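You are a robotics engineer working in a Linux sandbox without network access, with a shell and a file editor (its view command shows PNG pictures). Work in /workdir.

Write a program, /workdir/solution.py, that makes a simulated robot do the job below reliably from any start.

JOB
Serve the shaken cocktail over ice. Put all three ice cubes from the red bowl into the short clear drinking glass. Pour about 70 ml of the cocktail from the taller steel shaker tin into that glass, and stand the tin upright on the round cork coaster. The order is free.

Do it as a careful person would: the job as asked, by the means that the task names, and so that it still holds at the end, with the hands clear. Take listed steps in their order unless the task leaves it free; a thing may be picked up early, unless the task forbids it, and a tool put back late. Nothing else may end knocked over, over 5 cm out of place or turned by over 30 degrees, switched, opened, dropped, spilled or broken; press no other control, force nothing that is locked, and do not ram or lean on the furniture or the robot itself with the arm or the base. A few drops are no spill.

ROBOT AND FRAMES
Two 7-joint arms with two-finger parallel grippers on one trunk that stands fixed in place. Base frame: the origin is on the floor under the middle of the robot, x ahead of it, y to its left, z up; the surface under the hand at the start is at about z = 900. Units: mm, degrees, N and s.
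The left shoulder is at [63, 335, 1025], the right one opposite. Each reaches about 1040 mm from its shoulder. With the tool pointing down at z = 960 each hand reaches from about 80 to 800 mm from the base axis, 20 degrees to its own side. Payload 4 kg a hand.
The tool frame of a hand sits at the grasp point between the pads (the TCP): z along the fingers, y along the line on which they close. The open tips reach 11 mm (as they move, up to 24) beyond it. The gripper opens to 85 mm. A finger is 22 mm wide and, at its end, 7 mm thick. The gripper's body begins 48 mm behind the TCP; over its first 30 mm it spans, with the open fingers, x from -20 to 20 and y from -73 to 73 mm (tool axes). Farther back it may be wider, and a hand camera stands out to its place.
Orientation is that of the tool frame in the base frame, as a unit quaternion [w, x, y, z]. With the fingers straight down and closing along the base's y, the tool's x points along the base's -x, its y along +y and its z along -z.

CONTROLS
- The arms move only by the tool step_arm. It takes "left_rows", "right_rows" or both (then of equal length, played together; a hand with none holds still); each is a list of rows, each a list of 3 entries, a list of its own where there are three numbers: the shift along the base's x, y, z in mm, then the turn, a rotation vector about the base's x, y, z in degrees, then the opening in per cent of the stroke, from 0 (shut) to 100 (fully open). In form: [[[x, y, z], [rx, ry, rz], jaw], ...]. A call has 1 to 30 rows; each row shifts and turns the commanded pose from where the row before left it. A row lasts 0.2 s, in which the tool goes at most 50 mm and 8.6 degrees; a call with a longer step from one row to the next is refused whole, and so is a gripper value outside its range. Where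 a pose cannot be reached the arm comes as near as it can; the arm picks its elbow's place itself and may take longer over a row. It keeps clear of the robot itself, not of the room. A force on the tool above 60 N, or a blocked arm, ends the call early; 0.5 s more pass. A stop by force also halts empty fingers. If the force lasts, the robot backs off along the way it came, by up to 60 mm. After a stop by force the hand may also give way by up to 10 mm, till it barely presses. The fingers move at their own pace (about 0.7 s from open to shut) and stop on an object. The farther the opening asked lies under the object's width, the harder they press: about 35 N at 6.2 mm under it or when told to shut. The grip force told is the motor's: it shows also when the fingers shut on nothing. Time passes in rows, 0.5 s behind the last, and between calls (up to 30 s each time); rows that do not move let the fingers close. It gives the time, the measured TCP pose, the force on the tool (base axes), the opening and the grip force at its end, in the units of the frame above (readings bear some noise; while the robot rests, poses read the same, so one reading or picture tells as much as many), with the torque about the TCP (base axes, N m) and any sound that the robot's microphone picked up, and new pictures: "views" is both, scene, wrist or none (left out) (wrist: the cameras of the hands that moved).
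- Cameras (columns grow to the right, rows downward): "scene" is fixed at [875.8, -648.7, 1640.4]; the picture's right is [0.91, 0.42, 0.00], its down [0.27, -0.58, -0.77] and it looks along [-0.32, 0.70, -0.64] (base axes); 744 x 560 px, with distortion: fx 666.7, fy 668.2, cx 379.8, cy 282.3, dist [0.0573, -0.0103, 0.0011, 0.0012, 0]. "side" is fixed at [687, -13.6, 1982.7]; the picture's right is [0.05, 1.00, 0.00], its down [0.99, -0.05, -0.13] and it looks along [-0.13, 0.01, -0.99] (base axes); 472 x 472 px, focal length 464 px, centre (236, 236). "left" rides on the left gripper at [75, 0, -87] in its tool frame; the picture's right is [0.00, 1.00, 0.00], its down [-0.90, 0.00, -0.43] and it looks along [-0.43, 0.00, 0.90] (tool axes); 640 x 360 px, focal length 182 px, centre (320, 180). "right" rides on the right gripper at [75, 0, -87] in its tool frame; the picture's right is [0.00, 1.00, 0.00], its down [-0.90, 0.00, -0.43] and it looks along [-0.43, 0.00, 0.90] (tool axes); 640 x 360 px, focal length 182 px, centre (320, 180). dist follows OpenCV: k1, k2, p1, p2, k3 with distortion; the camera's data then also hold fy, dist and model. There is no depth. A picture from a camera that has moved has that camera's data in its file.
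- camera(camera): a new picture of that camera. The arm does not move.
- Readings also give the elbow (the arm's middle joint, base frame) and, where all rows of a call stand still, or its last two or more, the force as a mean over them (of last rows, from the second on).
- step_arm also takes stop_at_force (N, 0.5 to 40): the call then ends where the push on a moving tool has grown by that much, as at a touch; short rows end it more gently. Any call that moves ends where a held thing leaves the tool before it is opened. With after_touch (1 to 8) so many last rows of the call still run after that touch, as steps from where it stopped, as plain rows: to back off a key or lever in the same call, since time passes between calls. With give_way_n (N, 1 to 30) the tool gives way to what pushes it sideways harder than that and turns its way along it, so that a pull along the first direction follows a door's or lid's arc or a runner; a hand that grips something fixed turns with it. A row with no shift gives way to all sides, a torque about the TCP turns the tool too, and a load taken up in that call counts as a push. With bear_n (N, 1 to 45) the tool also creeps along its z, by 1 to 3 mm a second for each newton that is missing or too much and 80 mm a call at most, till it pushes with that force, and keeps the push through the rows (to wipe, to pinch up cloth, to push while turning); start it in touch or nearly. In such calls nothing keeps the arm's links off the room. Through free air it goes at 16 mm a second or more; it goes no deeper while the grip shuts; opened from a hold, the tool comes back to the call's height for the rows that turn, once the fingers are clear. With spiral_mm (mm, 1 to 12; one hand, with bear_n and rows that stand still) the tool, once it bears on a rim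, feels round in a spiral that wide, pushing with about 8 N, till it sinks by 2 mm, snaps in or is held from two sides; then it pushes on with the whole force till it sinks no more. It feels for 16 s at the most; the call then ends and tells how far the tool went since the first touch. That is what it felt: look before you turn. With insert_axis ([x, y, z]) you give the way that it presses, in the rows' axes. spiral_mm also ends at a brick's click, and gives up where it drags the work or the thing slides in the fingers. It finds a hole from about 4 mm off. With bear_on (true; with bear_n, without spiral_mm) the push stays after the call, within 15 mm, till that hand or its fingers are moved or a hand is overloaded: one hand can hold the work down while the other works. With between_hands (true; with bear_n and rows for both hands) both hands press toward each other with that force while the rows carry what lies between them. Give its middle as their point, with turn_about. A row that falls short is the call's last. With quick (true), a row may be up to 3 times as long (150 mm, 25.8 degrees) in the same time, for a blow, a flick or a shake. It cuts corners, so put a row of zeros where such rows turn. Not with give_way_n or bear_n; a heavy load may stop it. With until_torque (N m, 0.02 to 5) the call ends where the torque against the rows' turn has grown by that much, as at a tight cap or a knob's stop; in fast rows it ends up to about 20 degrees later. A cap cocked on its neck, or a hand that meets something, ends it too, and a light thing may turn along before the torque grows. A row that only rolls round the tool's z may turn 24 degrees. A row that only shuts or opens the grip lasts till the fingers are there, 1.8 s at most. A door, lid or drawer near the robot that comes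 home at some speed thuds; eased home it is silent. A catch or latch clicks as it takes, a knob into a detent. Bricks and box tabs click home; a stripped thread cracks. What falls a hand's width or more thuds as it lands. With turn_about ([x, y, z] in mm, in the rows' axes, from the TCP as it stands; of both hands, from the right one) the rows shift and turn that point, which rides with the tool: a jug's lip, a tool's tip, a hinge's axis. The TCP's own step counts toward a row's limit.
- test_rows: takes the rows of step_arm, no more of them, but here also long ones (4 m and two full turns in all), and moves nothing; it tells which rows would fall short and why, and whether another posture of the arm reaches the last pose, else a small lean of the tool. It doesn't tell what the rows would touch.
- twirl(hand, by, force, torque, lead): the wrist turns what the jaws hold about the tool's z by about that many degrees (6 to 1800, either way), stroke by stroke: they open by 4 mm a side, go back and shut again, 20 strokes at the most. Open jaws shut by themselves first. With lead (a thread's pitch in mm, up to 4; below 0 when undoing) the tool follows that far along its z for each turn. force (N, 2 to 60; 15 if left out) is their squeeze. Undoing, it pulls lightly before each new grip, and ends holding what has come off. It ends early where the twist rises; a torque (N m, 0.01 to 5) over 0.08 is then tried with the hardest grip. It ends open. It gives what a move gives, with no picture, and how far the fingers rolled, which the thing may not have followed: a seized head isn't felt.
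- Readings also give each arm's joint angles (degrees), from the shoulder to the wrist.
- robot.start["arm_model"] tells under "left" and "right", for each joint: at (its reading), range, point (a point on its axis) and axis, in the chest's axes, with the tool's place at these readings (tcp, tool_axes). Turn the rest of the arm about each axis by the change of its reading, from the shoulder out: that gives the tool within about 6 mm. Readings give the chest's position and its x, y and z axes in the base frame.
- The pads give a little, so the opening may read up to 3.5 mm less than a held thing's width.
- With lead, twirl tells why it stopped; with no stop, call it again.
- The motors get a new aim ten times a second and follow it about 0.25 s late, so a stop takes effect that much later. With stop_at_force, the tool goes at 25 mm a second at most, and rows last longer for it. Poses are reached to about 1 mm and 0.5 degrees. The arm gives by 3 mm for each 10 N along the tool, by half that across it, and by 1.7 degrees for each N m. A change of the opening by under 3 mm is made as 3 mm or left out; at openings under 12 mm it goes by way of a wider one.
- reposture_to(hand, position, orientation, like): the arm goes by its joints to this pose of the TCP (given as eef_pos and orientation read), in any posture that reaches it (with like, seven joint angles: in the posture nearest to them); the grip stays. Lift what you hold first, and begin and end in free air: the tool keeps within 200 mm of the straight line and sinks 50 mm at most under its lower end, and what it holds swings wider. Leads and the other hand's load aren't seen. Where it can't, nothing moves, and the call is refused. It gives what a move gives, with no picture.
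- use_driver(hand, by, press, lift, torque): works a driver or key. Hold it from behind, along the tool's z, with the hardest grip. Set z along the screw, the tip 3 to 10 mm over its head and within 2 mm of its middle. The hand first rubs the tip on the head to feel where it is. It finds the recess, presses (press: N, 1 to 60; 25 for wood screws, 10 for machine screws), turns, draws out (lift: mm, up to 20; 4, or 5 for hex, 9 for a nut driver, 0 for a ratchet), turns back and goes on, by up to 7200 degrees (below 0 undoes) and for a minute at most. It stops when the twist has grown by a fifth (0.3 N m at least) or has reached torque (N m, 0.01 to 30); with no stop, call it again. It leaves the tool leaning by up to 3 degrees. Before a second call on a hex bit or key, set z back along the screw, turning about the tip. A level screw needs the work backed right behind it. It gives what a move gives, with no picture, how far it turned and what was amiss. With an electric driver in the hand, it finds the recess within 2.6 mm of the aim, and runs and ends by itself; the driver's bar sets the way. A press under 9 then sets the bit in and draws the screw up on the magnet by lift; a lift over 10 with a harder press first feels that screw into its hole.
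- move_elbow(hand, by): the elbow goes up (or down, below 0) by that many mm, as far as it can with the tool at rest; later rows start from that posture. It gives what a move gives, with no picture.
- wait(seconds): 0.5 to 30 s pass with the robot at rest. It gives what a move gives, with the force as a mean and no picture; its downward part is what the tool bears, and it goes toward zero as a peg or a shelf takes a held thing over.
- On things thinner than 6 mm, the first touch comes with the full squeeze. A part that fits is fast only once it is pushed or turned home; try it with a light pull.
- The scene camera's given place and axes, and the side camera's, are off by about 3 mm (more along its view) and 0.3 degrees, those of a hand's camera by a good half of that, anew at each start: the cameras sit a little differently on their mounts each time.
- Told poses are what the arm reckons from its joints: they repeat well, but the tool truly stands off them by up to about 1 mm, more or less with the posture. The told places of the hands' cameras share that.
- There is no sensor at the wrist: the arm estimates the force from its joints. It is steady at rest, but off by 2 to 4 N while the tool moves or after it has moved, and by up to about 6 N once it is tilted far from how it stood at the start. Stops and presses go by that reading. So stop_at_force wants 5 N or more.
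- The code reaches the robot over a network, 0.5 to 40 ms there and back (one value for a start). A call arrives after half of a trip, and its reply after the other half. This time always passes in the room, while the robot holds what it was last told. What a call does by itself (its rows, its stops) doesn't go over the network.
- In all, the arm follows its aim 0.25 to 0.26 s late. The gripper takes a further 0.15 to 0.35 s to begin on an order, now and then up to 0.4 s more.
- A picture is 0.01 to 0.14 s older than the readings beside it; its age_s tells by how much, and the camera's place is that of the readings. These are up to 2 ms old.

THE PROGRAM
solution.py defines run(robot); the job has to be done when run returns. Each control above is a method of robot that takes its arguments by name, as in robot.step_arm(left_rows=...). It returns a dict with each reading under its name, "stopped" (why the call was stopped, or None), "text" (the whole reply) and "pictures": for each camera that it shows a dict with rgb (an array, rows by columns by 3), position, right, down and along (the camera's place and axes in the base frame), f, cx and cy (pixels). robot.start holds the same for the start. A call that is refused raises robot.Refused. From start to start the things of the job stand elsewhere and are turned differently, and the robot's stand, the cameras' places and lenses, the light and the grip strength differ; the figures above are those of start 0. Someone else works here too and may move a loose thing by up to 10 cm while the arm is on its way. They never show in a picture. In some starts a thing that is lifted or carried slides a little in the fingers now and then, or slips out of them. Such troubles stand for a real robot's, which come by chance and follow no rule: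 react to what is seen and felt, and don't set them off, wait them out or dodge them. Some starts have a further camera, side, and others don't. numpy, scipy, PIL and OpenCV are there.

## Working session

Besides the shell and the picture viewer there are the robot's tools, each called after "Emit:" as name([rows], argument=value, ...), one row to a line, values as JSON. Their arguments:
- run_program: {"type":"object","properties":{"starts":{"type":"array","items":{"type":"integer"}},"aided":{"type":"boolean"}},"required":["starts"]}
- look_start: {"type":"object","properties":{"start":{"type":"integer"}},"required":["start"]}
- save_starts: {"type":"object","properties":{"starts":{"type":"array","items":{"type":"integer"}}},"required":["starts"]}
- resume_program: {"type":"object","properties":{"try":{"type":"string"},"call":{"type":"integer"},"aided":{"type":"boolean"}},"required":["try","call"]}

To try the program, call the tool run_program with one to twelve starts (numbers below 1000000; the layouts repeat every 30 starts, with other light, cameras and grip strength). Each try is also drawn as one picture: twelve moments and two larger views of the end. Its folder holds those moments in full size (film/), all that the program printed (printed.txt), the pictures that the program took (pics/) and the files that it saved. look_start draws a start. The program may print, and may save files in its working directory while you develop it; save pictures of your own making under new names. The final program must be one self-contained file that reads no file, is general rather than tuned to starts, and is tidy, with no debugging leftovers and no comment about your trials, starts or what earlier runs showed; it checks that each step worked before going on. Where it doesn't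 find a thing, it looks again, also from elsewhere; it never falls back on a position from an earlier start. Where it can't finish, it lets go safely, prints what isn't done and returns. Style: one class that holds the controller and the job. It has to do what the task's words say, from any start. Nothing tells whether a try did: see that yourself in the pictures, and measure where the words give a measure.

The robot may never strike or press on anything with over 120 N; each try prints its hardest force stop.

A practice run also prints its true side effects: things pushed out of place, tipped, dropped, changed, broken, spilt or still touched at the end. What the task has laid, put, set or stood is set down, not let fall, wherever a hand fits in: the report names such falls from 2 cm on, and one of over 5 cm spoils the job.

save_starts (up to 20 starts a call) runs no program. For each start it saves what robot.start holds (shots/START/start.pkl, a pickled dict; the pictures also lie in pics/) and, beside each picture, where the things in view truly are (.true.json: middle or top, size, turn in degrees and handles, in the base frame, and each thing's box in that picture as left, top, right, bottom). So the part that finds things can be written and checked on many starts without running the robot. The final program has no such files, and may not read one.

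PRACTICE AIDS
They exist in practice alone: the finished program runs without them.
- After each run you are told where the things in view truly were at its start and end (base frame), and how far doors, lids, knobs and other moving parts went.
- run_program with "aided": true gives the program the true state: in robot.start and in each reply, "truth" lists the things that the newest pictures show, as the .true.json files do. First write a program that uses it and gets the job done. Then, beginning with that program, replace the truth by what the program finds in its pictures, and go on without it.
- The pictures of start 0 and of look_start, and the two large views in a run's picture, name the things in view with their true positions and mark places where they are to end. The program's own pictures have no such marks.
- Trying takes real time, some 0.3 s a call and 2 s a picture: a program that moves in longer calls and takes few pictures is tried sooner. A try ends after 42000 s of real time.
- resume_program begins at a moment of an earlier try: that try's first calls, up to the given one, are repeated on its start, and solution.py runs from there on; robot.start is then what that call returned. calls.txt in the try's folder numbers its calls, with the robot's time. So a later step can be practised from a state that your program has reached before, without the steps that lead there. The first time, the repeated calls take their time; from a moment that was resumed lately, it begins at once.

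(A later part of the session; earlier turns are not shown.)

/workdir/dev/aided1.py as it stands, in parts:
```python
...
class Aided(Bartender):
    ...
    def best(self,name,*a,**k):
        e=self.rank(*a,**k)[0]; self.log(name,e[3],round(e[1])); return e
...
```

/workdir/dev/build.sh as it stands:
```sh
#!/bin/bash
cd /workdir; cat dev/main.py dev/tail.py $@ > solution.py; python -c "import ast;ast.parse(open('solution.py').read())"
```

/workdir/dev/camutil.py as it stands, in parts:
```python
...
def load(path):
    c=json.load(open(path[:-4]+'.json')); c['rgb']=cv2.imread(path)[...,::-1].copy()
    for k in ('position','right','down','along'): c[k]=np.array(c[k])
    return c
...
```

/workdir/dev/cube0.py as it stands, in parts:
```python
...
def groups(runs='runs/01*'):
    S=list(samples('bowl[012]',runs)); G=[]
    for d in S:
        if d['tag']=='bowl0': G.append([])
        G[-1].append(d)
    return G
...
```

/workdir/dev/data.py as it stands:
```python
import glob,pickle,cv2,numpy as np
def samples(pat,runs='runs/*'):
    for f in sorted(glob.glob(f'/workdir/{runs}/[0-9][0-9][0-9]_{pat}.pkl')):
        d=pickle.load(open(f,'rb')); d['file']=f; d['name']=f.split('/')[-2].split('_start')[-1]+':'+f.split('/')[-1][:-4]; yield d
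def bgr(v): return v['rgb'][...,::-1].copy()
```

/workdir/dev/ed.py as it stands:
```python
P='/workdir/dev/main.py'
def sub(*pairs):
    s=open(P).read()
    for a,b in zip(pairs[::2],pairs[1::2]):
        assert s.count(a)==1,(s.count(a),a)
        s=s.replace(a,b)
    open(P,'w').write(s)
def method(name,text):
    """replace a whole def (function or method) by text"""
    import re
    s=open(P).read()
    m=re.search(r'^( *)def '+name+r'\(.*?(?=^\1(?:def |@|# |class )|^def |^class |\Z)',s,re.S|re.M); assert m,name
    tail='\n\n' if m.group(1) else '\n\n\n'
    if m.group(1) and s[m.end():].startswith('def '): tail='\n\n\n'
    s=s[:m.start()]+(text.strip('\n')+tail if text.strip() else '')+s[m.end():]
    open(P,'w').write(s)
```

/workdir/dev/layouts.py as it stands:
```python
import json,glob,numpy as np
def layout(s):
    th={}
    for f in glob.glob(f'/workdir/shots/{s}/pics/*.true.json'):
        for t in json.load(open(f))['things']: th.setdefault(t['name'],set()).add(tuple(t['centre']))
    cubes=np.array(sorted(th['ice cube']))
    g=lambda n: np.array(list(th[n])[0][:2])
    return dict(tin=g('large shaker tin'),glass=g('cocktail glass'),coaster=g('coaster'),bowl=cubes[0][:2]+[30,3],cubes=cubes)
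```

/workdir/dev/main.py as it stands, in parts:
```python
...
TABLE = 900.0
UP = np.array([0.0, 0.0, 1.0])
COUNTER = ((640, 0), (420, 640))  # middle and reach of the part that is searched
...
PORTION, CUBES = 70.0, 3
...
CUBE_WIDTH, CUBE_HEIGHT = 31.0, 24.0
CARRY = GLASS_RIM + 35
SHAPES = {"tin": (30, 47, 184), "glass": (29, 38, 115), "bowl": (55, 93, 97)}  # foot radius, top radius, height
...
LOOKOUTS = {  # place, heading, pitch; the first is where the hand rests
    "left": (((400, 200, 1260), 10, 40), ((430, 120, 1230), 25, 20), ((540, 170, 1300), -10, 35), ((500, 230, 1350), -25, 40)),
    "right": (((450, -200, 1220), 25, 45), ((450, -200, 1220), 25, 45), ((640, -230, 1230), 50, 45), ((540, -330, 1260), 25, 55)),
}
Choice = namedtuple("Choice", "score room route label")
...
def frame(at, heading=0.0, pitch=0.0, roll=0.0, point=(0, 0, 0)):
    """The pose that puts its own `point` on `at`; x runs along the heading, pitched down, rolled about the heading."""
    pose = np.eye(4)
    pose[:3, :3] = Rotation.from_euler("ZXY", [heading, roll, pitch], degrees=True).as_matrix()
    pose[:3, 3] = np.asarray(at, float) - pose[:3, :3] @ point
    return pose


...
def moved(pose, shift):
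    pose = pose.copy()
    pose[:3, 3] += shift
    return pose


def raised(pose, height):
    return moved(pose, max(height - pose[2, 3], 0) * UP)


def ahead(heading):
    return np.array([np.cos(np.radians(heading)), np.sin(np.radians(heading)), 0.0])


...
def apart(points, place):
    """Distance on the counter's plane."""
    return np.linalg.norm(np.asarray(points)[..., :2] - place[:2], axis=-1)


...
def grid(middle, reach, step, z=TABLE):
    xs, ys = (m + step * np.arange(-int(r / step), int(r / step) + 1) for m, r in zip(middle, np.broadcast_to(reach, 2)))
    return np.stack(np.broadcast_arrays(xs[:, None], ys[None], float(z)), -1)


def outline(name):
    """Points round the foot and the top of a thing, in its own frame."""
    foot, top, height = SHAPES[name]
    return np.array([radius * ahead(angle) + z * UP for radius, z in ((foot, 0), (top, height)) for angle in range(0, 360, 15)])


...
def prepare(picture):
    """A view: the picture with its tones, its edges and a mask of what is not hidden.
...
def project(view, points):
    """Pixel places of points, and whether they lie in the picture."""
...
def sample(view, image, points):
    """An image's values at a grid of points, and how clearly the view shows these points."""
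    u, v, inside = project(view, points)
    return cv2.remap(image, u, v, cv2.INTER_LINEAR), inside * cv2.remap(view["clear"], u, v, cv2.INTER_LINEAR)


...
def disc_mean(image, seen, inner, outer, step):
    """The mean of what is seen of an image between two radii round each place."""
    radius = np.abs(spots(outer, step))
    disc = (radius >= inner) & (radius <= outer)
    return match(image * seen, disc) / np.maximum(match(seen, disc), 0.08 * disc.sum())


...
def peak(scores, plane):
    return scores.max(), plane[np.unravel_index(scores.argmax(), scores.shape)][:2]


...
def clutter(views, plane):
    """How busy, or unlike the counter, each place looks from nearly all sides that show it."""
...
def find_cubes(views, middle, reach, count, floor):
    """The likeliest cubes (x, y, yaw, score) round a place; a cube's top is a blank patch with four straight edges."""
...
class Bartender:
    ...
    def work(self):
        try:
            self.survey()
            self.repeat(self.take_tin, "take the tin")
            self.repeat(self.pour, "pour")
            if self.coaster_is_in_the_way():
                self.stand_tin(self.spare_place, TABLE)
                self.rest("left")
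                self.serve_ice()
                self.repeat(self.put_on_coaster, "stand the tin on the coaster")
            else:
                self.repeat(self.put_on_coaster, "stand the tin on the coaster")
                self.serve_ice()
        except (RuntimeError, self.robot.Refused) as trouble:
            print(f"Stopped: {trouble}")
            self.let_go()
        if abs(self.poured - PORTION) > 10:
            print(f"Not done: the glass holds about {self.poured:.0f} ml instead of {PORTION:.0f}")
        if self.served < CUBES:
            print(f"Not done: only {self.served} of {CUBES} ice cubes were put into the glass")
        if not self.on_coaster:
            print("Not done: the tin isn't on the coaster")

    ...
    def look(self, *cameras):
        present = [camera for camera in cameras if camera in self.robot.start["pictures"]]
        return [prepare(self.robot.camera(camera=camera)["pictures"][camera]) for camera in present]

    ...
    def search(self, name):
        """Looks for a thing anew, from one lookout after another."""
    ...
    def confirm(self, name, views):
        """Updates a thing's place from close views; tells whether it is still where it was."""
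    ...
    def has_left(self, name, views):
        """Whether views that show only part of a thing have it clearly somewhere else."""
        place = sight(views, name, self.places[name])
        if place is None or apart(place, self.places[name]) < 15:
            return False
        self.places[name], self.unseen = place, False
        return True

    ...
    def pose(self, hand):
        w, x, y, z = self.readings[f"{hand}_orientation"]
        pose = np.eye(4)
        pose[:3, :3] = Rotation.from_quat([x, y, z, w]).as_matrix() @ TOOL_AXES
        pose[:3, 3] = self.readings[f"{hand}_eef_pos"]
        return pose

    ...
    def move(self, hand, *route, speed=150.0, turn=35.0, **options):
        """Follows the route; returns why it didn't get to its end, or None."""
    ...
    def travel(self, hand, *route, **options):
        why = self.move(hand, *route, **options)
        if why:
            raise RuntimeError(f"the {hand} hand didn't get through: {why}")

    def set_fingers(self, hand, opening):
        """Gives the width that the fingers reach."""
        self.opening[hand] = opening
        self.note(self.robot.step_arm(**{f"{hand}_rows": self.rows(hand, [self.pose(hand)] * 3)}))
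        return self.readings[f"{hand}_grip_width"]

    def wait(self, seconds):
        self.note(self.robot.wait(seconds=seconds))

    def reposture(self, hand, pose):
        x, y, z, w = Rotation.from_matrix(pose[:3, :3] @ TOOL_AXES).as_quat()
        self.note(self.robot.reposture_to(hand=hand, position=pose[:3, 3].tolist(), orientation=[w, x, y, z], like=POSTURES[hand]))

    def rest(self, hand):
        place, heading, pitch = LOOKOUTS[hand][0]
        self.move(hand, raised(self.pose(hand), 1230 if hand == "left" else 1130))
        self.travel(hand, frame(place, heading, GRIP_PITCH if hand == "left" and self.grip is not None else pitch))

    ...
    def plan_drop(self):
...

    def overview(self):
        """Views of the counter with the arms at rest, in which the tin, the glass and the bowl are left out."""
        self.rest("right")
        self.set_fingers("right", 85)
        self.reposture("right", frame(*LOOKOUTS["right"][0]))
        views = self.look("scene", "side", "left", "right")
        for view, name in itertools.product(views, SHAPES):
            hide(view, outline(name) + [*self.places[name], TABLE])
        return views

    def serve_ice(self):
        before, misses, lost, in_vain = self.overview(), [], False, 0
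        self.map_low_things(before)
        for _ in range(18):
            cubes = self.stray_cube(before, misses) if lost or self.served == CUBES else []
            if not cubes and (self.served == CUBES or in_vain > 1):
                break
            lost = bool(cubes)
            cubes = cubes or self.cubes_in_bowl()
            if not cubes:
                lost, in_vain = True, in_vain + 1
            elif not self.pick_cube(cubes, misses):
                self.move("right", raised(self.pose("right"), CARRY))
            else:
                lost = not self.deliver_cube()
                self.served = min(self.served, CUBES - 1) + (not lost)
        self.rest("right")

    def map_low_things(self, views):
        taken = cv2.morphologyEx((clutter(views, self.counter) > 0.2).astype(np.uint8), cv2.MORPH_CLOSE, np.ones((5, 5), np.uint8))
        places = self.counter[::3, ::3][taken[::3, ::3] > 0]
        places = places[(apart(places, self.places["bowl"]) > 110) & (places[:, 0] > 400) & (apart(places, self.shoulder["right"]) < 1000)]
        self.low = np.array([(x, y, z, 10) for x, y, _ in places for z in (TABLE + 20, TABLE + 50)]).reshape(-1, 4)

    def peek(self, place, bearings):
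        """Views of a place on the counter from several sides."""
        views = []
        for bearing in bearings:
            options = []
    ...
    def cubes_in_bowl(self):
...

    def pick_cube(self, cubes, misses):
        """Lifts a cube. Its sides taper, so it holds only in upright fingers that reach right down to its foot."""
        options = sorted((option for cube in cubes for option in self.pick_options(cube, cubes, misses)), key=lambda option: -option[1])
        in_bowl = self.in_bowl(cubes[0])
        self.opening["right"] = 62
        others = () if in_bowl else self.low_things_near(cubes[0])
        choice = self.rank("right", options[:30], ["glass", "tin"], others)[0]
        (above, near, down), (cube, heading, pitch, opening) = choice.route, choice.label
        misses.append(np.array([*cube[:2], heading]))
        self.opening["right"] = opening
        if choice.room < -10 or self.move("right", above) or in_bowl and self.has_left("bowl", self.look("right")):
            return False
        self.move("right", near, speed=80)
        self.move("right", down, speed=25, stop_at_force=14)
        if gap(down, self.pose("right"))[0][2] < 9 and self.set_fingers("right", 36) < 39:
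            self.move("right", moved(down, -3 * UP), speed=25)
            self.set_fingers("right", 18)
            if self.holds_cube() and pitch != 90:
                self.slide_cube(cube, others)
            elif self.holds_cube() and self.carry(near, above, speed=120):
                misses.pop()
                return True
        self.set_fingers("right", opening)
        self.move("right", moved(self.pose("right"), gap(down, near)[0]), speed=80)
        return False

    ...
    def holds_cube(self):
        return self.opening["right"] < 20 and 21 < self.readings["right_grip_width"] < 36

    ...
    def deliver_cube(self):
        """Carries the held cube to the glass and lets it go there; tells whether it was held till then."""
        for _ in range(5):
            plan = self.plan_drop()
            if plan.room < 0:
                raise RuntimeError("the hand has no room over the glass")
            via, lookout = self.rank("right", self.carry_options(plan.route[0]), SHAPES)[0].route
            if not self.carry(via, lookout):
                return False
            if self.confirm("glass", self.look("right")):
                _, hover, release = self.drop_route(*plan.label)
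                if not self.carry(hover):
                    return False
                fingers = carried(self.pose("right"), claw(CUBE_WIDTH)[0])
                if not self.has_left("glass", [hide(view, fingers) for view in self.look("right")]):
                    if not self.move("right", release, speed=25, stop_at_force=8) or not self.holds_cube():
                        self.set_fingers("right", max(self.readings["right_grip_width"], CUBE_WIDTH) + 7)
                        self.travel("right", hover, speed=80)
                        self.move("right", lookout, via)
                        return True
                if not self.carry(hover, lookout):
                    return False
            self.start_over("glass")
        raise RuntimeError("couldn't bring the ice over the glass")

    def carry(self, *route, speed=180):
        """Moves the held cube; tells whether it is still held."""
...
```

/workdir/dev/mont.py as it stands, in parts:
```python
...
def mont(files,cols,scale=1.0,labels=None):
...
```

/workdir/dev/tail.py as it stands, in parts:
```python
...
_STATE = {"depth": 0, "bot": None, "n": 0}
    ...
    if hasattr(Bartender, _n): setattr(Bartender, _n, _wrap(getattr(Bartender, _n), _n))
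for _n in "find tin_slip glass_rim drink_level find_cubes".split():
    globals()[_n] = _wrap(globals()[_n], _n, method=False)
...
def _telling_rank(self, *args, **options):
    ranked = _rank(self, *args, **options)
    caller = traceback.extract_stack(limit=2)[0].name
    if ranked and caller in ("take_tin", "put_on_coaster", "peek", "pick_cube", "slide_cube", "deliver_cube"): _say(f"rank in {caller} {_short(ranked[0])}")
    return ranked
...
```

View /workdir/view/a.png

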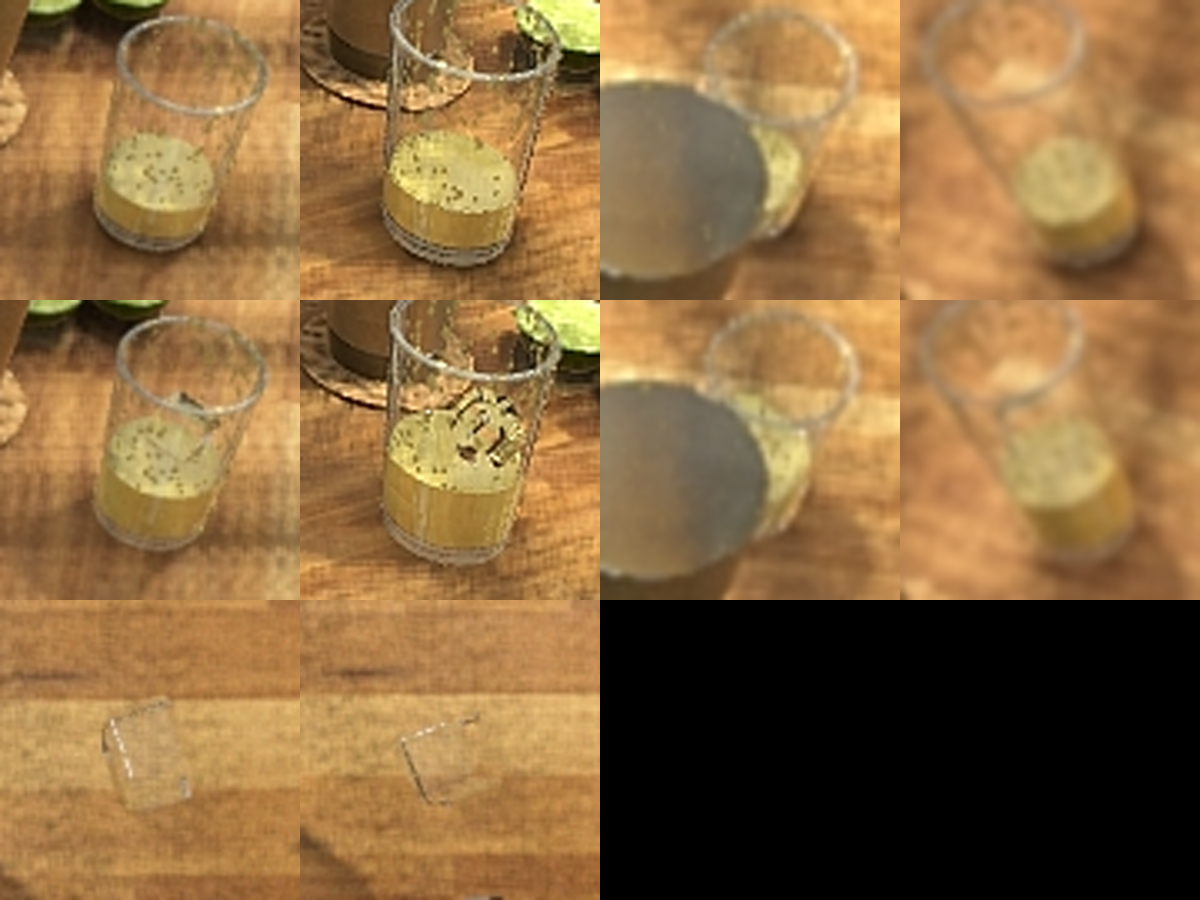

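```bash
cd /workdir/dev; cat > e2.py <<'EOF'
from ed import *
method('novelty','''
def change(before, view):
    """How much each pixel differs between two views from one place, in units of their grain."""
    difference = np.linalg.norm(cv2.GaussianBlur(view["tones"] - before["tones"], (0, 0), 0.8), axis=2)
    texture = np.linalg.norm(before["tones"] - cv2.GaussianBlur(before["tones"], (0, 0), 2), axis=2)
    return np.minimum(difference / (np.median(difference) + 0.4 * cv2.GaussianBlur(texture, (0, 0), 2)), 8)


def novelty(befores, views, plane, bodies):
    """How strongly several cameras agree that something of a cube's size has come to lie at each place, beside the bodies."""
    step, changes = plane[1, 0, 0] - plane[0, 0, 0], []
    for before, view in zip(befores, views):
        view = dict(view, clear=view["clear"].copy())
        for body in bodies:
            hide(view, body)
        changed, seen = sample(view, change(before, view), plane)
        blob = disc_mean(changed, seen, 0, 16, step) - disc_mean(changed, seen, 34, 50, step)
        changes.append(np.sqrt(np.maximum(blob, 0)))
    return np.sum(changes, 0) - 0.7 * np.max(changes, 0)


def glass_change(befores, views, place):
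    """How much the inside of the glass has changed, by the two cameras that show it best."""
    inside = np.concatenate([grid(place, 20, 2.0, TABLE + height) for height in range(30, 80, 10)])
    changes = [np.multiply(*sample(view, change(before, view), inside)).mean() for before, view in zip(befores, views)]
    return np.mean(sorted(changes)[-2:])
''')
method('overview','''
    def overview(self):
        """Views of the counter with the arms at rest, always from the same places."""
        self.rest("right")
        self.set_fingers("right", 85)
        self.reposture("right", frame(*LOOKOUTS["right"][0]))
        return self.look("scene", "side", "left", "right")

    def bodies(self):
        return [outline(name) + [*self.places[name], TABLE] for name in SHAPES]
''')
method('serve_ice','''
    def serve_ice(self):
        tidy = latest = self.overview()  # the counter while no cube lies on it, and as last seen
        self.map_low_things(tidy)
        misses, lost, bodies = [], False, self.bodies()
        for _ in range(16):
            cubes = self.stray_cube(tidy, latest, bodies + self.bodies(), misses) if lost else []
            lost = bool(cubes)
            if not lost:
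                tidy, bodies = latest, self.bodies()
                cubes = self.cubes_in_bowl()
            glass, gripped = self.places["glass"], cubes and self.grip_cube(cubes, misses)
            released = gripped and self.deliver_cube()
            before, latest = latest, self.overview()
            if gripped:
                changed = glass_change(before, latest, self.places["glass"])
                lost = not (released or apart(glass, self.places["glass"]) < 7 and changed > 1.6)
                self.served += not lost
            if self.served == CUBES:
                return
''')
method('map_low_things','''
    def map_low_things(self, views):
        views = [dict(view, clear=view["clear"].copy()) for view in views]
        for view, body in itertools.product(views, self.bodies()):
            hide(view, body)
        taken = cv2.morphologyEx((clutter(views, self.counter) > 0.2).astype(np.uint8), cv2.MORPH_CLOSE, np.ones((5, 5), np.uint8))
        places = self.counter[::3, ::3][taken[::3, ::3] > 0]
        places = places[(apart(places, self.places["bowl"]) > 110) & (places[:, 0] > 400) & (apart(places, self.shoulder["right"]) < 1000)]
        self.low = np.array([(x, y, z, 10) for x, y, _ in places for z in (TABLE + 20, TABLE + 50)]).reshape(-1, 4)
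''')
method('hide','''
def hide(view, *bodies):
    """The view with the parts that these bodies, each given by points, cover left out of all searches."""
    clear = view["clear"].copy()
    for points in bodies:
        u, v, _ = project(view, points)
        hull = cv2.convexHull(np.clip(np.c_[u, v], -3000, 3000).round().astype(np.int32))
        cv2.fillConvexPoly(clear, hull, 0)
        cv2.polylines(clear, [hull], True, 0, 4)
    return dict(view, clear=clear)
''')
sub('''        view = dict(view, clear=view["clear"].copy())
        for body in bodies:
            hide(view, body)
        changed, seen = sample(view, change(before, view), plane)''','''        changed, seen = sample(hide(view, *bodies), change(before, view), plane)''',
'''        views = [dict(view, clear=view["clear"].copy()) for view in views]
        for view, body in itertools.product(views, self.bodies()):
            hide(view, body)
''','''        views = [hide(view, *self.bodies()) for view in views]
''')
method('stray_cube','''
    def stray_cube(self, befores, views, bodies, misses):
        """A cube that has come to lie on the counter between two overviews, if there is one."""
        plane = grid(*COUNTER, 3.0, TABLE + 12)
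        scores = novelty(befores, views, plane, bodies)
        for miss in misses:
            scores[apart(plane, miss) < 25] *= 0.85
        score, place = peak(scores, plane)
        if score < 1.6:
            return []
        views = self.peek(place, (90, 180, -90, 0))
        return find_cubes(views, place, 8, 1, TABLE) if views else [np.array([*place, 0, 0])]
''')
sub('''    def pick_cube(self, cubes, misses):
        """Lifts a cube. Its sides taper, so it holds only in upright fingers that reach right down to its foot."""''',
'''    def grip_cube(self, cubes, misses):
        """Grips a cube. Its sides taper, so it holds only in upright fingers that reach right down to its foot."""''',
'''            elif self.holds_cube() and self.carry(near, above, speed=120):
                misses.pop()
                return True
''','''            elif self.holds_cube():
                return True
''',
'''        for _ in range(5):
            plan = self.plan_drop()
''','''        if not self.carry(raised(self.pose("right"), CARRY), speed=120):
            return False
        for _ in range(5):
            plan = self.plan_drop()
''',
'''                    if not self.move("right", release, speed=25, stop_at_force=8) or not self.holds_cube():
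                        self.set_fingers("right", max(self.readings["right_grip_width"], CUBE_WIDTH) + 7)
                        self.travel("right", hover, speed=80)
                        self.move("right", lookout, via)
                        return True
''','''                    stopped, held = self.move("right", release, speed=25, stop_at_force=8), self.holds_cube()
                    if not (stopped and held):
                        self.set_fingers("right", max(self.readings["right_grip_width"], CUBE_WIDTH) + 7)
                        self.travel("right", hover, speed=80)
                        self.move("right", lookout)
                        return held
''')
EOF
python e2.py; sed -i 's/ pick_cube / grip_cube /; s/"pick_cube"/"grip_cube"/; s/drink_level find_cubes/drink_level find_cubes glass_change/' tail.py; grep -n "grip_cube\|pick_cube" tail.py main.py | cut -c1-120; sed -n '/def grip_cube/,/def slide_cube/p' main.py
```

```text
tail.py:39:for _n in "survey search take_tin pour fill stand_tin set_down put_on_coaster serve_ice cubes_in_bowl stray_c
tail.py:66:    if ranked and caller in ("take_tin", "put_on_coaster", "peek", "grip_cube", "slide_cube", "deliver_cube")
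main.py:866:            glass, gripped = self.places["glass"], cubes and self.grip_cube(cubes, misses)
main.py:955:    def grip_cube(self, cubes, misses):
    def grip_cube(self, cubes, misses):
        """Grips a cube. Its sides taper, so it holds only in upright fingers that reach right down to its foot."""
        options = sorted((option for cube in cubes for option in self.pick_options(cube, cubes, misses)), key=lambda option: -option[1])
        in_bowl = self.in_bowl(cubes[0])
        self.opening["right"] = 62
        others = () if in_bowl else self.low_things_near(cubes[0])
        choice = self.rank("right", options[:30], ["glass", "tin"], others)[0]
        (above, near, down), (cube, heading, pitch, opening) = choice.route, choice.label
        misses.append(np.array([*cube[:2], heading]))
        self.opening["right"] = opening
        if choice.room < -10 or self.move("right", above) or in_bowl and self.has_left("bowl", self.look("right")):
            return False
        self.move("right", near, speed=80)
        self.move("right", down, speed=25, stop_at_force=14)
        if gap(down, self.pose("right"))[0][2] < 9 and self.set_fingers("right", 36) < 39:
            self.move("right", moved(down, -3 * UP), speed=25)
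            self.set_fingers("right", 18)
            if self.holds_cube() and pitch != 90:
                self.slide_cube(cube, others)
            elif self.holds_cube():
                return True
        self.set_fingers("right", opening)
        self.move("right", moved(self.pose("right"), gap(down, near)[0]), speed=80)
        return False

    def slide_cube(self, cube, others):
```

```bash
cd /workdir/dev; cat > e3.py <<'EOF'
from ed import *
method('serve_ice','''
    def serve_ice(self):
        latest, misses, lost = self.overview(), [], False
        self.map_low_things(latest)
        for _ in range(16):
            if not lost:
                tidy, bodies = latest, self.bodies()
            cubes = self.cubes_in_bowl()
            if lost and len(cubes) < CUBES - self.served:
                cubes = self.stray_cube(tidy, latest, bodies + self.bodies(), misses) or cubes
            glass, gripped = self.places["glass"], cubes and self.grip_cube(cubes, misses)
            released = gripped and self.deliver_cube()
            before, latest = latest, self.overview()
            if gripped:
                changed = glass_change(before, latest, self.places["glass"])
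                lost = not (released or apart(glass, self.places["glass"]) < 7 and changed > 1.6)
            if gripped and not lost:
                self.served, misses = self.served + 1, []
            if self.served == CUBES:
                return
''')
sub('if score < 1.6:','if score < 1.3:')
EOF
python e3.py; ./build.sh
```

```text
(no output)
```

Emit:
run_program(starts=[11,27,20,18])

```text
start 11: the program ran to its end; ended at 238 s after 173 calls; force stops 0; side effects: none; picture: runs/019_start11/film.png
truly, at the start (base frame, mm): ice cube middle [579.0, -200.0, 916.0], turned 90.0 degrees; cocktail glass middle [678.0, 198.0, 958.0], turned -41.0 degrees; ice cube middle [608.0, -197.0, 916.0], turned 90.0 degrees; ice cube middle [548.0, -200.0, 917.0], turned 90.0 degrees; large shaker tin middle [429.0, 134.0, 989.0], turned 64.0 degrees; coaster middle [807.0, 250.0, 903.0], turned -2.0 degrees; rosemary sprig middle [403.0, 314.0, 904.0], turned -30.0 degrees; rosemary sprig middle [458.0, 299.0, 909.0], turned -11.0 degrees; rosemary sprig middle [414.0, 358.0, 922.0], turned 166.0 degrees; cocktail strainer middle [457.0, -66.0, 908.0], turned 116.0 degrees; rosemary sprig middle [458.0, 357.0, 922.0], turned -100.0 degrees; black pestle middle [357.0, -378.0, 946.0], turned 123.0 degrees; rosemary sprig middle [437.0, 357.0, 913.0], turned 175.0 degrees; rosemary sprig middle [398.0, 364.0, 904.0], turned -53.0 degrees; rosemary sprig middle [341.0, -393.0, 934.0], turned 117.0 degrees; rosemary sprig middle [440.0, 353.0, 904.0], turned -54.0 degrees
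truly, at the end (base frame, mm): ice cube middle [670.0, 206.0, 942.0], turned 118.0 degrees; cocktail glass middle [678.0, 198.0, 958.0], turned -40.0 degrees; ice cube middle [684.0, 188.0, 958.0], turned 130.0 degrees; large shaker tin middle [817.0, 252.0, 995.0], turned 79.0 degrees; coaster middle [807.0, 250.0, 903.0], turned -2.0 degrees; red ice bowl middle [576.0, -199.0, 948.0], turned 90.0 degrees; cocktail strainer middle [457.0, -66.0, 908.0], turned 116.0 degrees; black pestle middle [357.0, -378.0, 946.0], turned 123.0 degrees; rosemary sprig middle [341.0, -393.0, 934.0], turned 117.0 degrees; wooden muddler middle [530.0, -383.0, 921.0], turned -86.0 degrees; white mortar middle [366.0, -394.0, 925.0], turned 90.0 degrees; rosemary sprig middle [458.0, 299.0, 909.0], turned -11.0 degrees; rosemary sprig middle [403.0, 314.0, 904.0], turned -30.0 degrees; rosemary sprig middle [414.0, 358.0, 922.0], turned 166.0 degrees; rosemary sprig middle [458.0, 357.0, 922.0], turned -100.0 degrees; rosemary sprig middle [437.0, 357.0, 913.0], turned 175.0 degrees
t=237.4 poured 67.5 served 3 coaster True side True

start 27: the program ran to its end; ended at 228 s after 170 calls; force stops 0; side effects: none; picture: runs/019_start27/film.png
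truly, at the start (base frame, mm): ice cube middle [529.0, -250.0, 916.0], turned 90.0 degrees; cocktail glass middle [614.0, 159.0, 958.0], turned -149.0 degrees; ice cube middle [558.0, -247.0, 916.0], turned 90.0 degrees; ice cube middle [498.0, -250.0, 917.0], turned 90.0 degrees; large shaker tin middle [461.0, 131.0, 989.0], turned 1.0 degrees; coaster middle [752.0, 203.0, 903.0], turned -58.0 degrees; cocktail strainer middle [407.0, -116.0, 908.0], turned 116.0 degrees; rosemary sprig middle [353.0, 264.0, 904.0], turned -30.0 degrees; rosemary sprig middle [408.0, 249.0, 909.0], turned -11.0 degrees; rosemary sprig middle [364.0, 309.0, 922.0], turned 166.0 degrees; rosemary sprig middle [408.0, 307.0, 922.0], turned -100.0 degrees; rosemary sprig middle [386.0, 308.0, 913.0], turned 175.0 degrees; red ice bowl middle [528.0, -247.0, 948.0], turned 90.0 degrees; rosemary sprig middle [348.0, 314.0, 904.0], turned -53.0 degrees; rosemary sprig middle [390.0, 303.0, 904.0], turned -54.0 degrees; rosemary sprig middle [382.0, 332.0, 911.0], turned 174.0 degrees
truly, at the end (base frame, mm): cocktail glass middle [613.0, 159.0, 958.0], turned -149.0 degrees; ice cube middle [625.0, 168.0, 936.0], turned 128.0 degrees; ice cube middle [603.0, 149.0, 952.0], turned 134.0 degrees; large shaker tin middle [752.0, 202.0, 995.0], turned 16.0 degrees; coaster middle [752.0, 203.0, 903.0], turned -58.0 degrees; red ice bowl middle [527.0, -246.0, 948.0], turned 90.0 degrees; cocktail strainer middle [407.0, -116.0, 908.0], turned 116.0 degrees; whiskey bottle middle [503.0, 430.0, 1058.0], turned 68.0 degrees; rosemary sprig middle [408.0, 307.0, 922.0], turned -100.0 degrees; rosemary sprig middle [408.0, 249.0, 909.0], turned -11.0 degrees; stripped rosemary stalk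 middle [615.0, -185.0, 901.0], turned -115.0 degrees; rosemary sprig middle [364.0, 309.0, 922.0], turned 166.0 degrees; twist-off cap middle [462.0, 528.0, 1124.0], turned 74.0 degrees; rosemary sprig middle [353.0, 264.0, 904.0], turned -30.0 degrees; glass citrus juicer middle [603.0, -60.0, 941.0], turned 174.0 degrees; rosemary sprig middle [386.0, 308.0, 913.0], turned 175.0 degrees
t=227.9 poured 67.5 served 3 coaster True side True

start 20: the program ran to its end; ended at 273 s after 191 calls; force stops 0; side effects: none; picture: runs/019_start20/film.png
truly, at the start (base frame, mm): ice cube middle [629.0, -300.0, 916.0], turned 90.0 degrees; cocktail glass middle [881.0, 110.0, 958.0], turned 162.0 degrees; ice cube middle [658.0, -297.0, 916.0], turned 90.0 degrees; ice cube middle [598.0, -300.0, 917.0], turned 90.0 degrees; large shaker tin middle [452.0, 85.0, 989.0], turned 42.0 degrees; coaster middle [740.0, 86.0, 903.0], turned 86.0 degrees; rosemary sprig middle [391.0, -493.0, 934.0], turned 117.0 degrees; black pestle middle [407.0, -478.0, 946.0], turned 123.0 degrees; white mortar middle [416.0, -494.0, 925.0], turned 90.0 degrees; small shaker tin middle [513.0, -632.0, 970.0], turned 90.0 degrees; rosemary sprig middle [453.0, 214.0, 904.0], turned -30.0 degrees; rosemary sprig middle [464.0, 258.0, 922.0], turned 166.0 degrees; rosemary sprig middle [508.0, 199.0, 909.0], turned -11.0 degrees; rosemary sprig middle [448.0, 264.0, 904.0], turned -53.0 degrees; rosemary sprig middle [487.0, 257.0, 913.0], turned 175.0 degrees; rosemary sprig middle [508.0, 257.0, 922.0], turned -100.0 degrees
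truly, at the end (base frame, mm): cocktail glass middle [881.0, 110.0, 958.0], turned 163.0 degrees; ice cube middle [890.0, 104.0, 956.0], turned 113.0 degrees; large shaker tin middle [740.0, 86.0, 995.0], turned -6.0 degrees; coaster middle [740.0, 86.0, 903.0], turned 86.0 degrees; glass citrus juicer middle [703.0, -111.0, 941.0], turned 174.0 degrees; red ice bowl middle [626.0, -298.0, 948.0], turned 89.0 degrees; stripped rosemary stalk middle [715.0, -235.0, 901.0], turned -115.0 degrees; cocktail strainer middle [507.0, -166.0, 908.0], turned 116.0 degrees; rosemary sprig middle [464.0, 258.0, 922.0], turned 166.0 degrees; twist-off cap middle [562.0, 478.0, 1124.0], turned 74.0 degrees; rosemary sprig middle [508.0, 257.0, 922.0], turned -100.0 degrees; rosemary sprig middle [453.0, 214.0, 904.0], turned -30.0 degrees; rosemary sprig middle [487.0, 257.0, 913.0], turned 175.0 degrees; whiskey bottle middle [604.0, 380.0, 1058.0], turned 68.0 degrees; rosemary sprig middle [448.0, 264.0, 904.0], turned -53.0 degrees; rosemary sprig middle [482.0, 282.0, 911.0], turned 174.0 degrees
t=273.2 poured 70.3 served 3 coaster True side True

start 18: the program ran to its end; ended at 278 s after 194 calls; force stops 0; side effects: none; picture: runs/019_start18/film.png
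truly, at the start (base frame, mm): ice cube middle [579.0, -250.0, 916.0], turned 90.0 degrees; cocktail glass middle [783.0, 184.0, 958.0], turned -55.0 degrees; ice cube middle [608.0, -247.0, 916.0], turned 90.0 degrees; ice cube middle [548.0, -250.0, 917.0], turned 90.0 degrees; large shaker tin middle [457.0, 135.0, 989.0], turned 164.0 degrees; coaster middle [653.0, 128.0, 903.0], turned -101.0 degrees; cocktail strainer middle [457.0, -116.0, 908.0], turned 116.0 degrees; rosemary sprig middle [403.0, 264.0, 904.0], turned -30.0 degrees; rosemary sprig middle [458.0, 249.0, 909.0], turned -11.0 degrees; rosemary sprig middle [414.0, 309.0, 922.0], turned 166.0 degrees; rosemary sprig middle [458.0, 307.0, 922.0], turned -100.0 degrees; red ice bowl middle [578.0, -247.0, 948.0], turned 90.0 degrees; rosemary sprig middle [436.0, 308.0, 913.0], turned 175.0 degrees; rosemary sprig middle [398.0, 314.0, 904.0], turned -53.0 degrees; rosemary sprig middle [440.0, 304.0, 904.0], turned -54.0 degrees; rosemary sprig middle [432.0, 332.0, 911.0], turned 174.0 degrees
truly, at the end (base frame, mm): ice cube middle [776.0, 194.0, 944.0], turned 115.0 degrees; cocktail glass middle [783.0, 184.0, 958.0], turned -55.0 degrees; ice cube middle [790.0, 174.0, 959.0], turned 140.0 degrees; large shaker tin middle [653.0, 125.0, 995.0], turned 126.0 degrees; coaster middle [653.0, 128.0, 903.0], turned -101.0 degrees; glass citrus juicer middle [653.0, -60.0, 941.0], turned 174.0 degrees; red ice bowl middle [578.0, -248.0, 948.0], turned 94.0 degrees; stripped rosemary stalk middle [665.0, -185.0, 901.0], turned -115.0 degrees; cocktail strainer middle [457.0, -116.0, 908.0], turned 116.0 degrees; rosemary sprig middle [414.0, 309.0, 922.0], turned 166.0 degrees; rosemary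 sprig middle [458.0, 307.0, 922.0], turned -100.0 degrees; rosemary sprig middle [458.0, 249.0, 909.0], turned -11.0 degrees; rosemary sprig middle [403.0, 264.0, 904.0], turned -30.0 degrees; whiskey bottle middle [553.0, 430.0, 1058.0], turned 68.0 degrees; rosemary sprig middle [436.0, 308.0, 913.0], turned 175.0 degrees; rosemary sprig middle [440.0, 304.0, 904.0], turned -54.0 degrees
t=277.9 poured 70.3 served 3 coaster True side True
```

```bash
cd /workdir; cat > dev/brief.py <<'EOF'
import sys,re,glob
for pat in sys.argv[1:]:
  for d in sorted(glob.glob('/workdir/runs/'+pat)):
    L=open(d+'/log.txt').read().splitlines(); print('==',d.split('/')[-1])
    g=lambda p:[m.groups() if len(m.groups())>1 else m.group(1) for l in L if (m:=re.search(p,l))]
    print(' rooms',' '.join(f'{a[:9]}:{b}' for a,b in g(r'(?:rank in |  )(take_tin|plan_pour|plan_stand|put_on_coaster|plan_drop|grip_cube|slide_cube|deliver_cube)(?:\(.*\) -> \[?| )Choice\(.*?room (-?\d+)')),'watch',g(r'plan_pour.*Choice.*Choice\(.*?room (-?\d+)'))
    print(' sight',' '.join(f"{b[:2]}{a[2:]}" for a,b in [(re.search(r'\[([\d.]+)',l).group(1),re.search(r'\((\w+),',n).group(1)) for l,n in zip(L,L[1:]) if 'peak in sight' in l]))
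    print(' level',' '.join(x[:-3] for x in g(r'drink_level.*-> (.*)') if x!='0.00'),'| change',g(r'glass_change.*-> (.*)'),'| cubes',[re.findall(r'(-?[\d.]+)\]',x) for x in g(r'find_cubes.*-> (.*)')])
    print(' slips',' '.join(x.replace(' h-0','').replace(' h0','').replace(' r0.0','') for x in g(r'tin_slip.*-> (.*)')),'w',g(r'set_fingers\(right,18\) -> ([\d.]+)'))
    for l in L:
        if re.search(r'search|start_over\(|let_go|stray|slide|fell short|(?<!the force on the tool changed by as much as was asked)stopped in(?!.*left hand\): the force on the tool changed by as)|thud|clink|sound|(cube|tin|pour|coaster|fill) -> False|has_left.*-> True|confirm.*-> False',l): print('  !',l[:190])
EOF
python dev/brief.py '019*'; cat > dev/ends.py <<'EOF'
import sys,glob,cv2,numpy as np,pickle; sys.path.insert(0,'/workdir/dev')
import main as M; from mont import mont
ims=[];lab=[]
for pat in sys.argv[1:]:
  for d in sorted(glob.glob('/workdir/runs/'+pat)):
    F=sorted(glob.glob(d+'/*_overview.pkl'))
    if not F: continue
    for f in (F[0],F[-1]):
        s=pickle.load(open(f,'rb')); v=M.prepare(s['pictures']['scene']); u,w,_=M.project(v,np.array([[*s['places']['glass'],955.]])); r=42
        ims.append(cv2.resize(v['rgb'][max(int(w[0])-r,0):int(w[0])+r,int(u[0])-r:int(u[0])+r,::-1],(190,190),interpolation=cv2.INTER_CUBIC)); lab.append(d.split('start')[-1])
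    e=cv2.imread(sorted(glob.glob(d+'/film/*'))[-1]) if 0 else v['rgb'][...,::-1]
    for n,r,z in (('bowl',80,950.),('coaster',70,970.)):
        u,w,_=M.project(v,np.array([[*s['places'][n],z]])); ims.append(cv2.resize(e[max(int(w[0])-r,0):int(w[0])+r,max(int(u[0])-r,0):int(u[0])+r],(190,190),interpolation=cv2.INTER_CUBIC)); lab.append('')
cv2.imwrite('/workdir/view/a.png',mont(ims,8,1,lab))
EOF
python dev/ends.py '019*'; ls runs/019_start11/film runs/019_start11/pics | head -40
```

```text
== 019_start11
 rooms take_tin:88 plan_pour:56 plan_drop:67 plan_stan:6 put_on_co:88 grip_cube:88 plan_drop:75 deliver_c:33 grip_cube:112 plan_drop:75 deliver_c:34 grip_cube:137 plan_drop:75 deliver_c:33 watch ['63']
 sight ti64 ti62 gl87 gl89 gl90 gl90 co84 co62 co44 ti61 bo71 bo77 gl63 gl53 bo73 bo79 gl64 gl52 bo75 bo81 gl61 gl53
 level 0 45 60 63 73 67 | change ['2.40', '1.79', '2.28'] | cubes [['0.27', '0.22', '0.2'], ['0.25', '0.19'], ['0.25']]
 slips <3,0,-0.2 p-1.0> <-1,0,0.3 p0.5> <-0,0,0.0 p0.0> <0,0,0.2 p0.0> <-0,0,0.0 p0.0> w ['32.00', '31.60', '31.60']
== 019_start18
 rooms take_tin:99 plan_pour:63 plan_drop:-1 plan_drop:58 plan_stan:31 grip_cube:94 plan_drop:58 deliver_c:30 grip_cube:121 plan_drop:55 deliver_c:32 grip_cube:144 plan_drop:54 deliver_c:33 take_tin:97 plan_stan:61 put_on_co:79 watch ['55']
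 sight ti67 ti64 gl85 gl94 gl93 gl94 bo73 bo73 gl58 gl49 bo77 bo72 gl53 gl49 bo75 bo75 gl53 gl48 ti68 ti63 co89 co85 co43 ti73
 level 1 31 42 57 66 61 75 70 | change ['2.02', '1.61', '1.69'] | cubes [['0.26', '0.26', '0.24'], ['0.25', '0.22'], ['0.23']]
 slips <6,0,-4.2 p-0.5> <0,0,0.2 p0.0> <0,0,0.2 p0.0> <-0,0,-0.2 p0.0> <5,0,-3.0 p-0.5> <0,0,0.2 p0.0> <-3,0,2.1 p2.5> <2,0,0.0 p-0.5> w ['32.00', '31.70', '31.70']
== 019_start20
 rooms take_tin:85 plan_pour:47 plan_drop:-2 plan_drop:54 plan_stan:34 grip_cube:67 plan_drop:54 deliver_c:32 grip_cube:65 plan_drop:53 deliver_c:33 grip_cube:58 plan_drop:53 deliver_c:33 take_tin:84 plan_stan:57 put_on_co:65 watch ['43']
 sight ti69 ti73 gl89 gl04 gl03 gl05 bo75 bo84 gl65 gl52 bo77 bo86 gl55 gl52 bo75 bo86 gl61 gl50 ti70 ti73 co99 co52 co52 ti76
 level 19 55 63 61 70 70 | change ['2.16', '1.92', '2.25'] | cubes [['0.28', '0.24', '0.21'], ['0.21', '0.19'], ['0.21']]
 slips <1,0,0.0 p0.0> <1,0,-0.2 p-0.5> <0,0,0.5 p0.0> <-2,0,-0.2 p0.5> <2,0,-0.2 p0.0> <-0,0,0.0 p0.0> <0,0,0.2 p0.0> <0,0,-0.2 p0.0> w ['31.70', '31.70', '32.00']
== 019_start27
 rooms take_tin:99 plan_pour:41 plan_drop:60 plan_stan:6 put_on_co:122 grip_cube:139 plan_drop:61 deliver_c:35 grip_cube:154 plan_drop:61 deliver_c:34 grip_cube:161 plan_drop:62 deliver_c:35 watch ['71']
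 sight ti78 ti78 gl04 gl07 gl05 gl04 co93 co66 co48 ti79 bo73 bo71 gl81 gl63 bo74 bo67 gl81 gl61 bo73 bo66 gl78 gl62
 level 35 53 64 70 67 | change ['1.81', '2.01', '1.57'] | cubes [['0.28', '0.27', '0.2'], ['0.26', '0.25'], ['0.25']]
 slips <1,0,0.5 p-0.5> <2,0,0.0 p-0.5> <-1,0,-0.7 p0.5> <1,0,1.0 p-0.5> <-1,0,0.0 p0.5> w ['32.00', '31.60', '31.60']
runs/019_start11/film:
00_0s.png
01_24s.png
02_44s.png
03_67s.png
04_88s.png
05_106s.png
06_120s.png
07_138s.png
08_160s.png
09_189s.png
10_222s.png
11_238s.png

runs/019_start11/pics:
000_left.json
000_left.png
000_right.json
000_right.png
000_scene.json
000_scene.png
000_side.json
000_side.png
005_left.json
005_left.png
006_right.json
006_right.png
008_left.json
008_left.png
011_left.json
011_left.png
016_left.json
016_left.png
018_left.json
018_left.png
021_right.json
021_right.png
023_right.json
023_right.png
027_left.json
```

View /workdir/view/a.png

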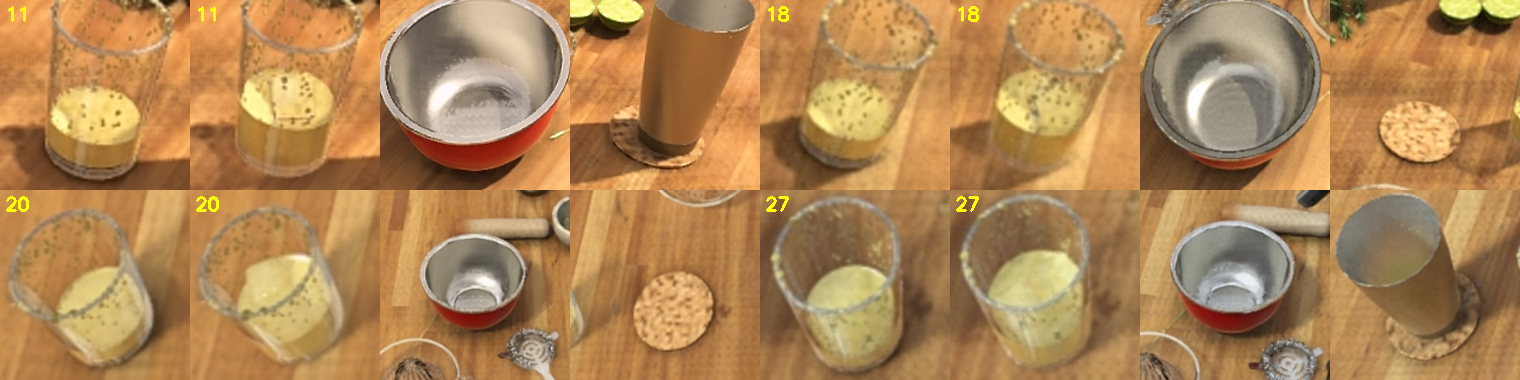

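```bash
cd /workdir; for s in 11 27 20; do echo $s; grep -n "serve_ice()" runs/019_start$s/log.txt; t=$(grep "serve_ice()" runs/019_start$s/log.txt | awk '{print $1}'); grep -F " $t" runs/019_start$s/calls.txt | cut -c1-150; done; head -5 runs/019_start11/calls.txt | cut -c1-200; cd dev; cat > t4.py <<'EOF'
from test1 import *
S=list(samples('overview','runs/018*'))[:7]; V=[[M.prepare(p) for p in d['pictures'].values()] for d in S]
print([round(M.glass_change(a,b,np.array([730,153])),2) for a,b in zip(V,V[1:])])
EOF
python t4.py
```

```text
11
123: 116.3 serve_ice()
75 116.3 s step_arm
27
120: 109.5 serve_ice()
72 109.5 s step_arm
20
107: 116.9 serve_ice()
68 116.9 s step_arm
1 7.5 s reposture_to
2 18.2 s reposture_to
3 18.3 s camera
4 18.3 s camera
5 23.2 s step_arm
[np.float32(3.29), np.float32(0.77), np.float32(0.63), np.float32(0.63), np.float32(0.73), np.float32(0.61)]
```

```bash
cd /workdir; python - <<'EOF'
import sys; sys.path.insert(0,'dev')
from ed import *
sub('changed > 1.6','changed > 1.15')
EOF
cat > dev/calib.py <<'EOF'


def run(robot):
    import glob
    first = pickle.load(open("/workdir/shots/11/start.pkl", "rb"))
    robot.start = {**first, **{k: v for k, v in robot.start.items() if k != "pictures"}}
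    bot = _STATE["bot"] = Bartender(robot)
    bot.wait(0.5)
    glass = np.array({116.3: [678, 198], 109.5: [614, 159], 116.9: [881, 110]}[round(robot.start["time"], 1)], float)
    bot.rest("right")
    grasp = frame([*glass, 975], 70, 20)
    bot.move("right", moved(grasp, 170 * UP - 80 * ahead(70)), moved(grasp, -70 * ahead(70)))
    bot.move("right", grasp, speed=50)
    bot.set_fingers("right", 60)
    bot.move("right", moved(grasp, 150 * UP), speed=60)
    bot.move("right", frame([850, -100, 1080], 40, 10), speed=60)
    for roll in (60, 90, 130, 160):
        bot.move("right", frame([850, -100, 1050], 40, 10, -roll), speed=60, turn=20)
    bot.wait(5)
    print("done", bot.pose("right").round(2))
EOF
dev/build.sh dev/calib.py
```

```text
(no output)
```

Emit:
resume_program(try="019_start11", call=75)

```text
start 11: the program ran to its end; ended at 154 s after 13 calls; force stops 0; side effects: glass tipped; spilled 58 ml or g; glass was pushed out of place; glass is still touched; something was spilt; picture: runs/020_start11/film.png
truly, at the start (base frame, mm): ice cube middle [579.0, -200.0, 916.0], turned 90.0 degrees; cocktail glass middle [678.0, 198.0, 958.0], turned -41.0 degrees; ice cube middle [608.0, -197.0, 916.0], turned 90.0 degrees; ice cube middle [548.0, -200.0, 917.0], turned 90.0 degrees; large shaker tin middle [429.0, 134.0, 989.0], turned 64.0 degrees; coaster middle [807.0, 250.0, 903.0], turned -2.0 degrees; rosemary sprig middle [403.0, 314.0, 904.0], turned -30.0 degrees; rosemary sprig middle [458.0, 299.0, 909.0], turned -11.0 degrees; rosemary sprig middle [414.0, 358.0, 922.0], turned 166.0 degrees; cocktail strainer middle [457.0, -66.0, 908.0], turned 116.0 degrees; rosemary sprig middle [458.0, 357.0, 922.0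], turned -100.0 degrees; black pestle middle [357.0, -378.0, 946.0], turned 123.0 degrees; rosemary sprig middle [437.0, 357.0, 913.0], turned 175.0 degrees; rosemary sprig middle [398.0, 364.0, 904.0], turned -53.0 degrees; rosemary sprig middle [341.0, -393.0, 934.0], turned 117.0 degrees; rosemary sprig middle [440.0, 353.0, 904.0], turned -54.0 degrees
truly, at the end (base frame, mm): ice cube middle [588.0, -196.0, 916.0], turned 95.0 degrees; cocktail glass middle [857.0, -100.0, 1091.0], turned 168.0 degrees; ice cube middle [616.0, -195.0, 916.0], turned 94.0 degrees; ice cube middle [559.0, -203.0, 917.0], turned 95.0 degrees; large shaker tin middle [817.0, 252.0, 995.0], turned 79.0 degrees; coaster middle [807.0, 250.0, 903.0], turned -2.0 degrees; glass citrus juicer middle [653.0, -11.0, 941.0], turned 174.0 degrees; stripped rosemary stalk middle [665.0, -135.0, 901.0], turned -115.0 degrees; red ice bowl middle [586.0, -198.0, 948.0], turned 94.0 degrees; rosemary sprig middle [458.0, 299.0, 909.0], turned -11.0 degrees; rosemary sprig middle [403.0, 314.0, 904.0], turned -30.0 degrees; rosemary sprig middle [414.0, 358.0, 922.0], turned 166.0 degrees; rosemary sprig middle [458.0, 357.0, 922.0], turned -100.0 degrees; rosemary sprig middle [437.0, 357.0, 913.0], turned 175.0 degrees; rosemary sprig middle [440.0, 353.0, 904.0], turned -54.0 degrees; rosemary sprig middle [398.0, 364.0, 904.0], turned -53.0 degrees
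solution.py:1078: UserWarning: Gimbal lock detected. Setting third angle to zero since it is not possible to uniquely determine all angles.
  shown = ",".join(_short(a) for a in args[method:]) + "".join(f",{k}={v}" for k, v in options.items())
done [[ 8.900e-01  1.400e-01 -4.400e-01  8.448e+02]
 [ 4.600e-01 -3.500e-01  8.200e-01 -8.960e+01]
 [-4.000e-02 -9.300e-01 -3.800e-01  1.085e+03]
 [ 0.000e+00  0.000e+00  0.000e+00  1.000e+00]]
```

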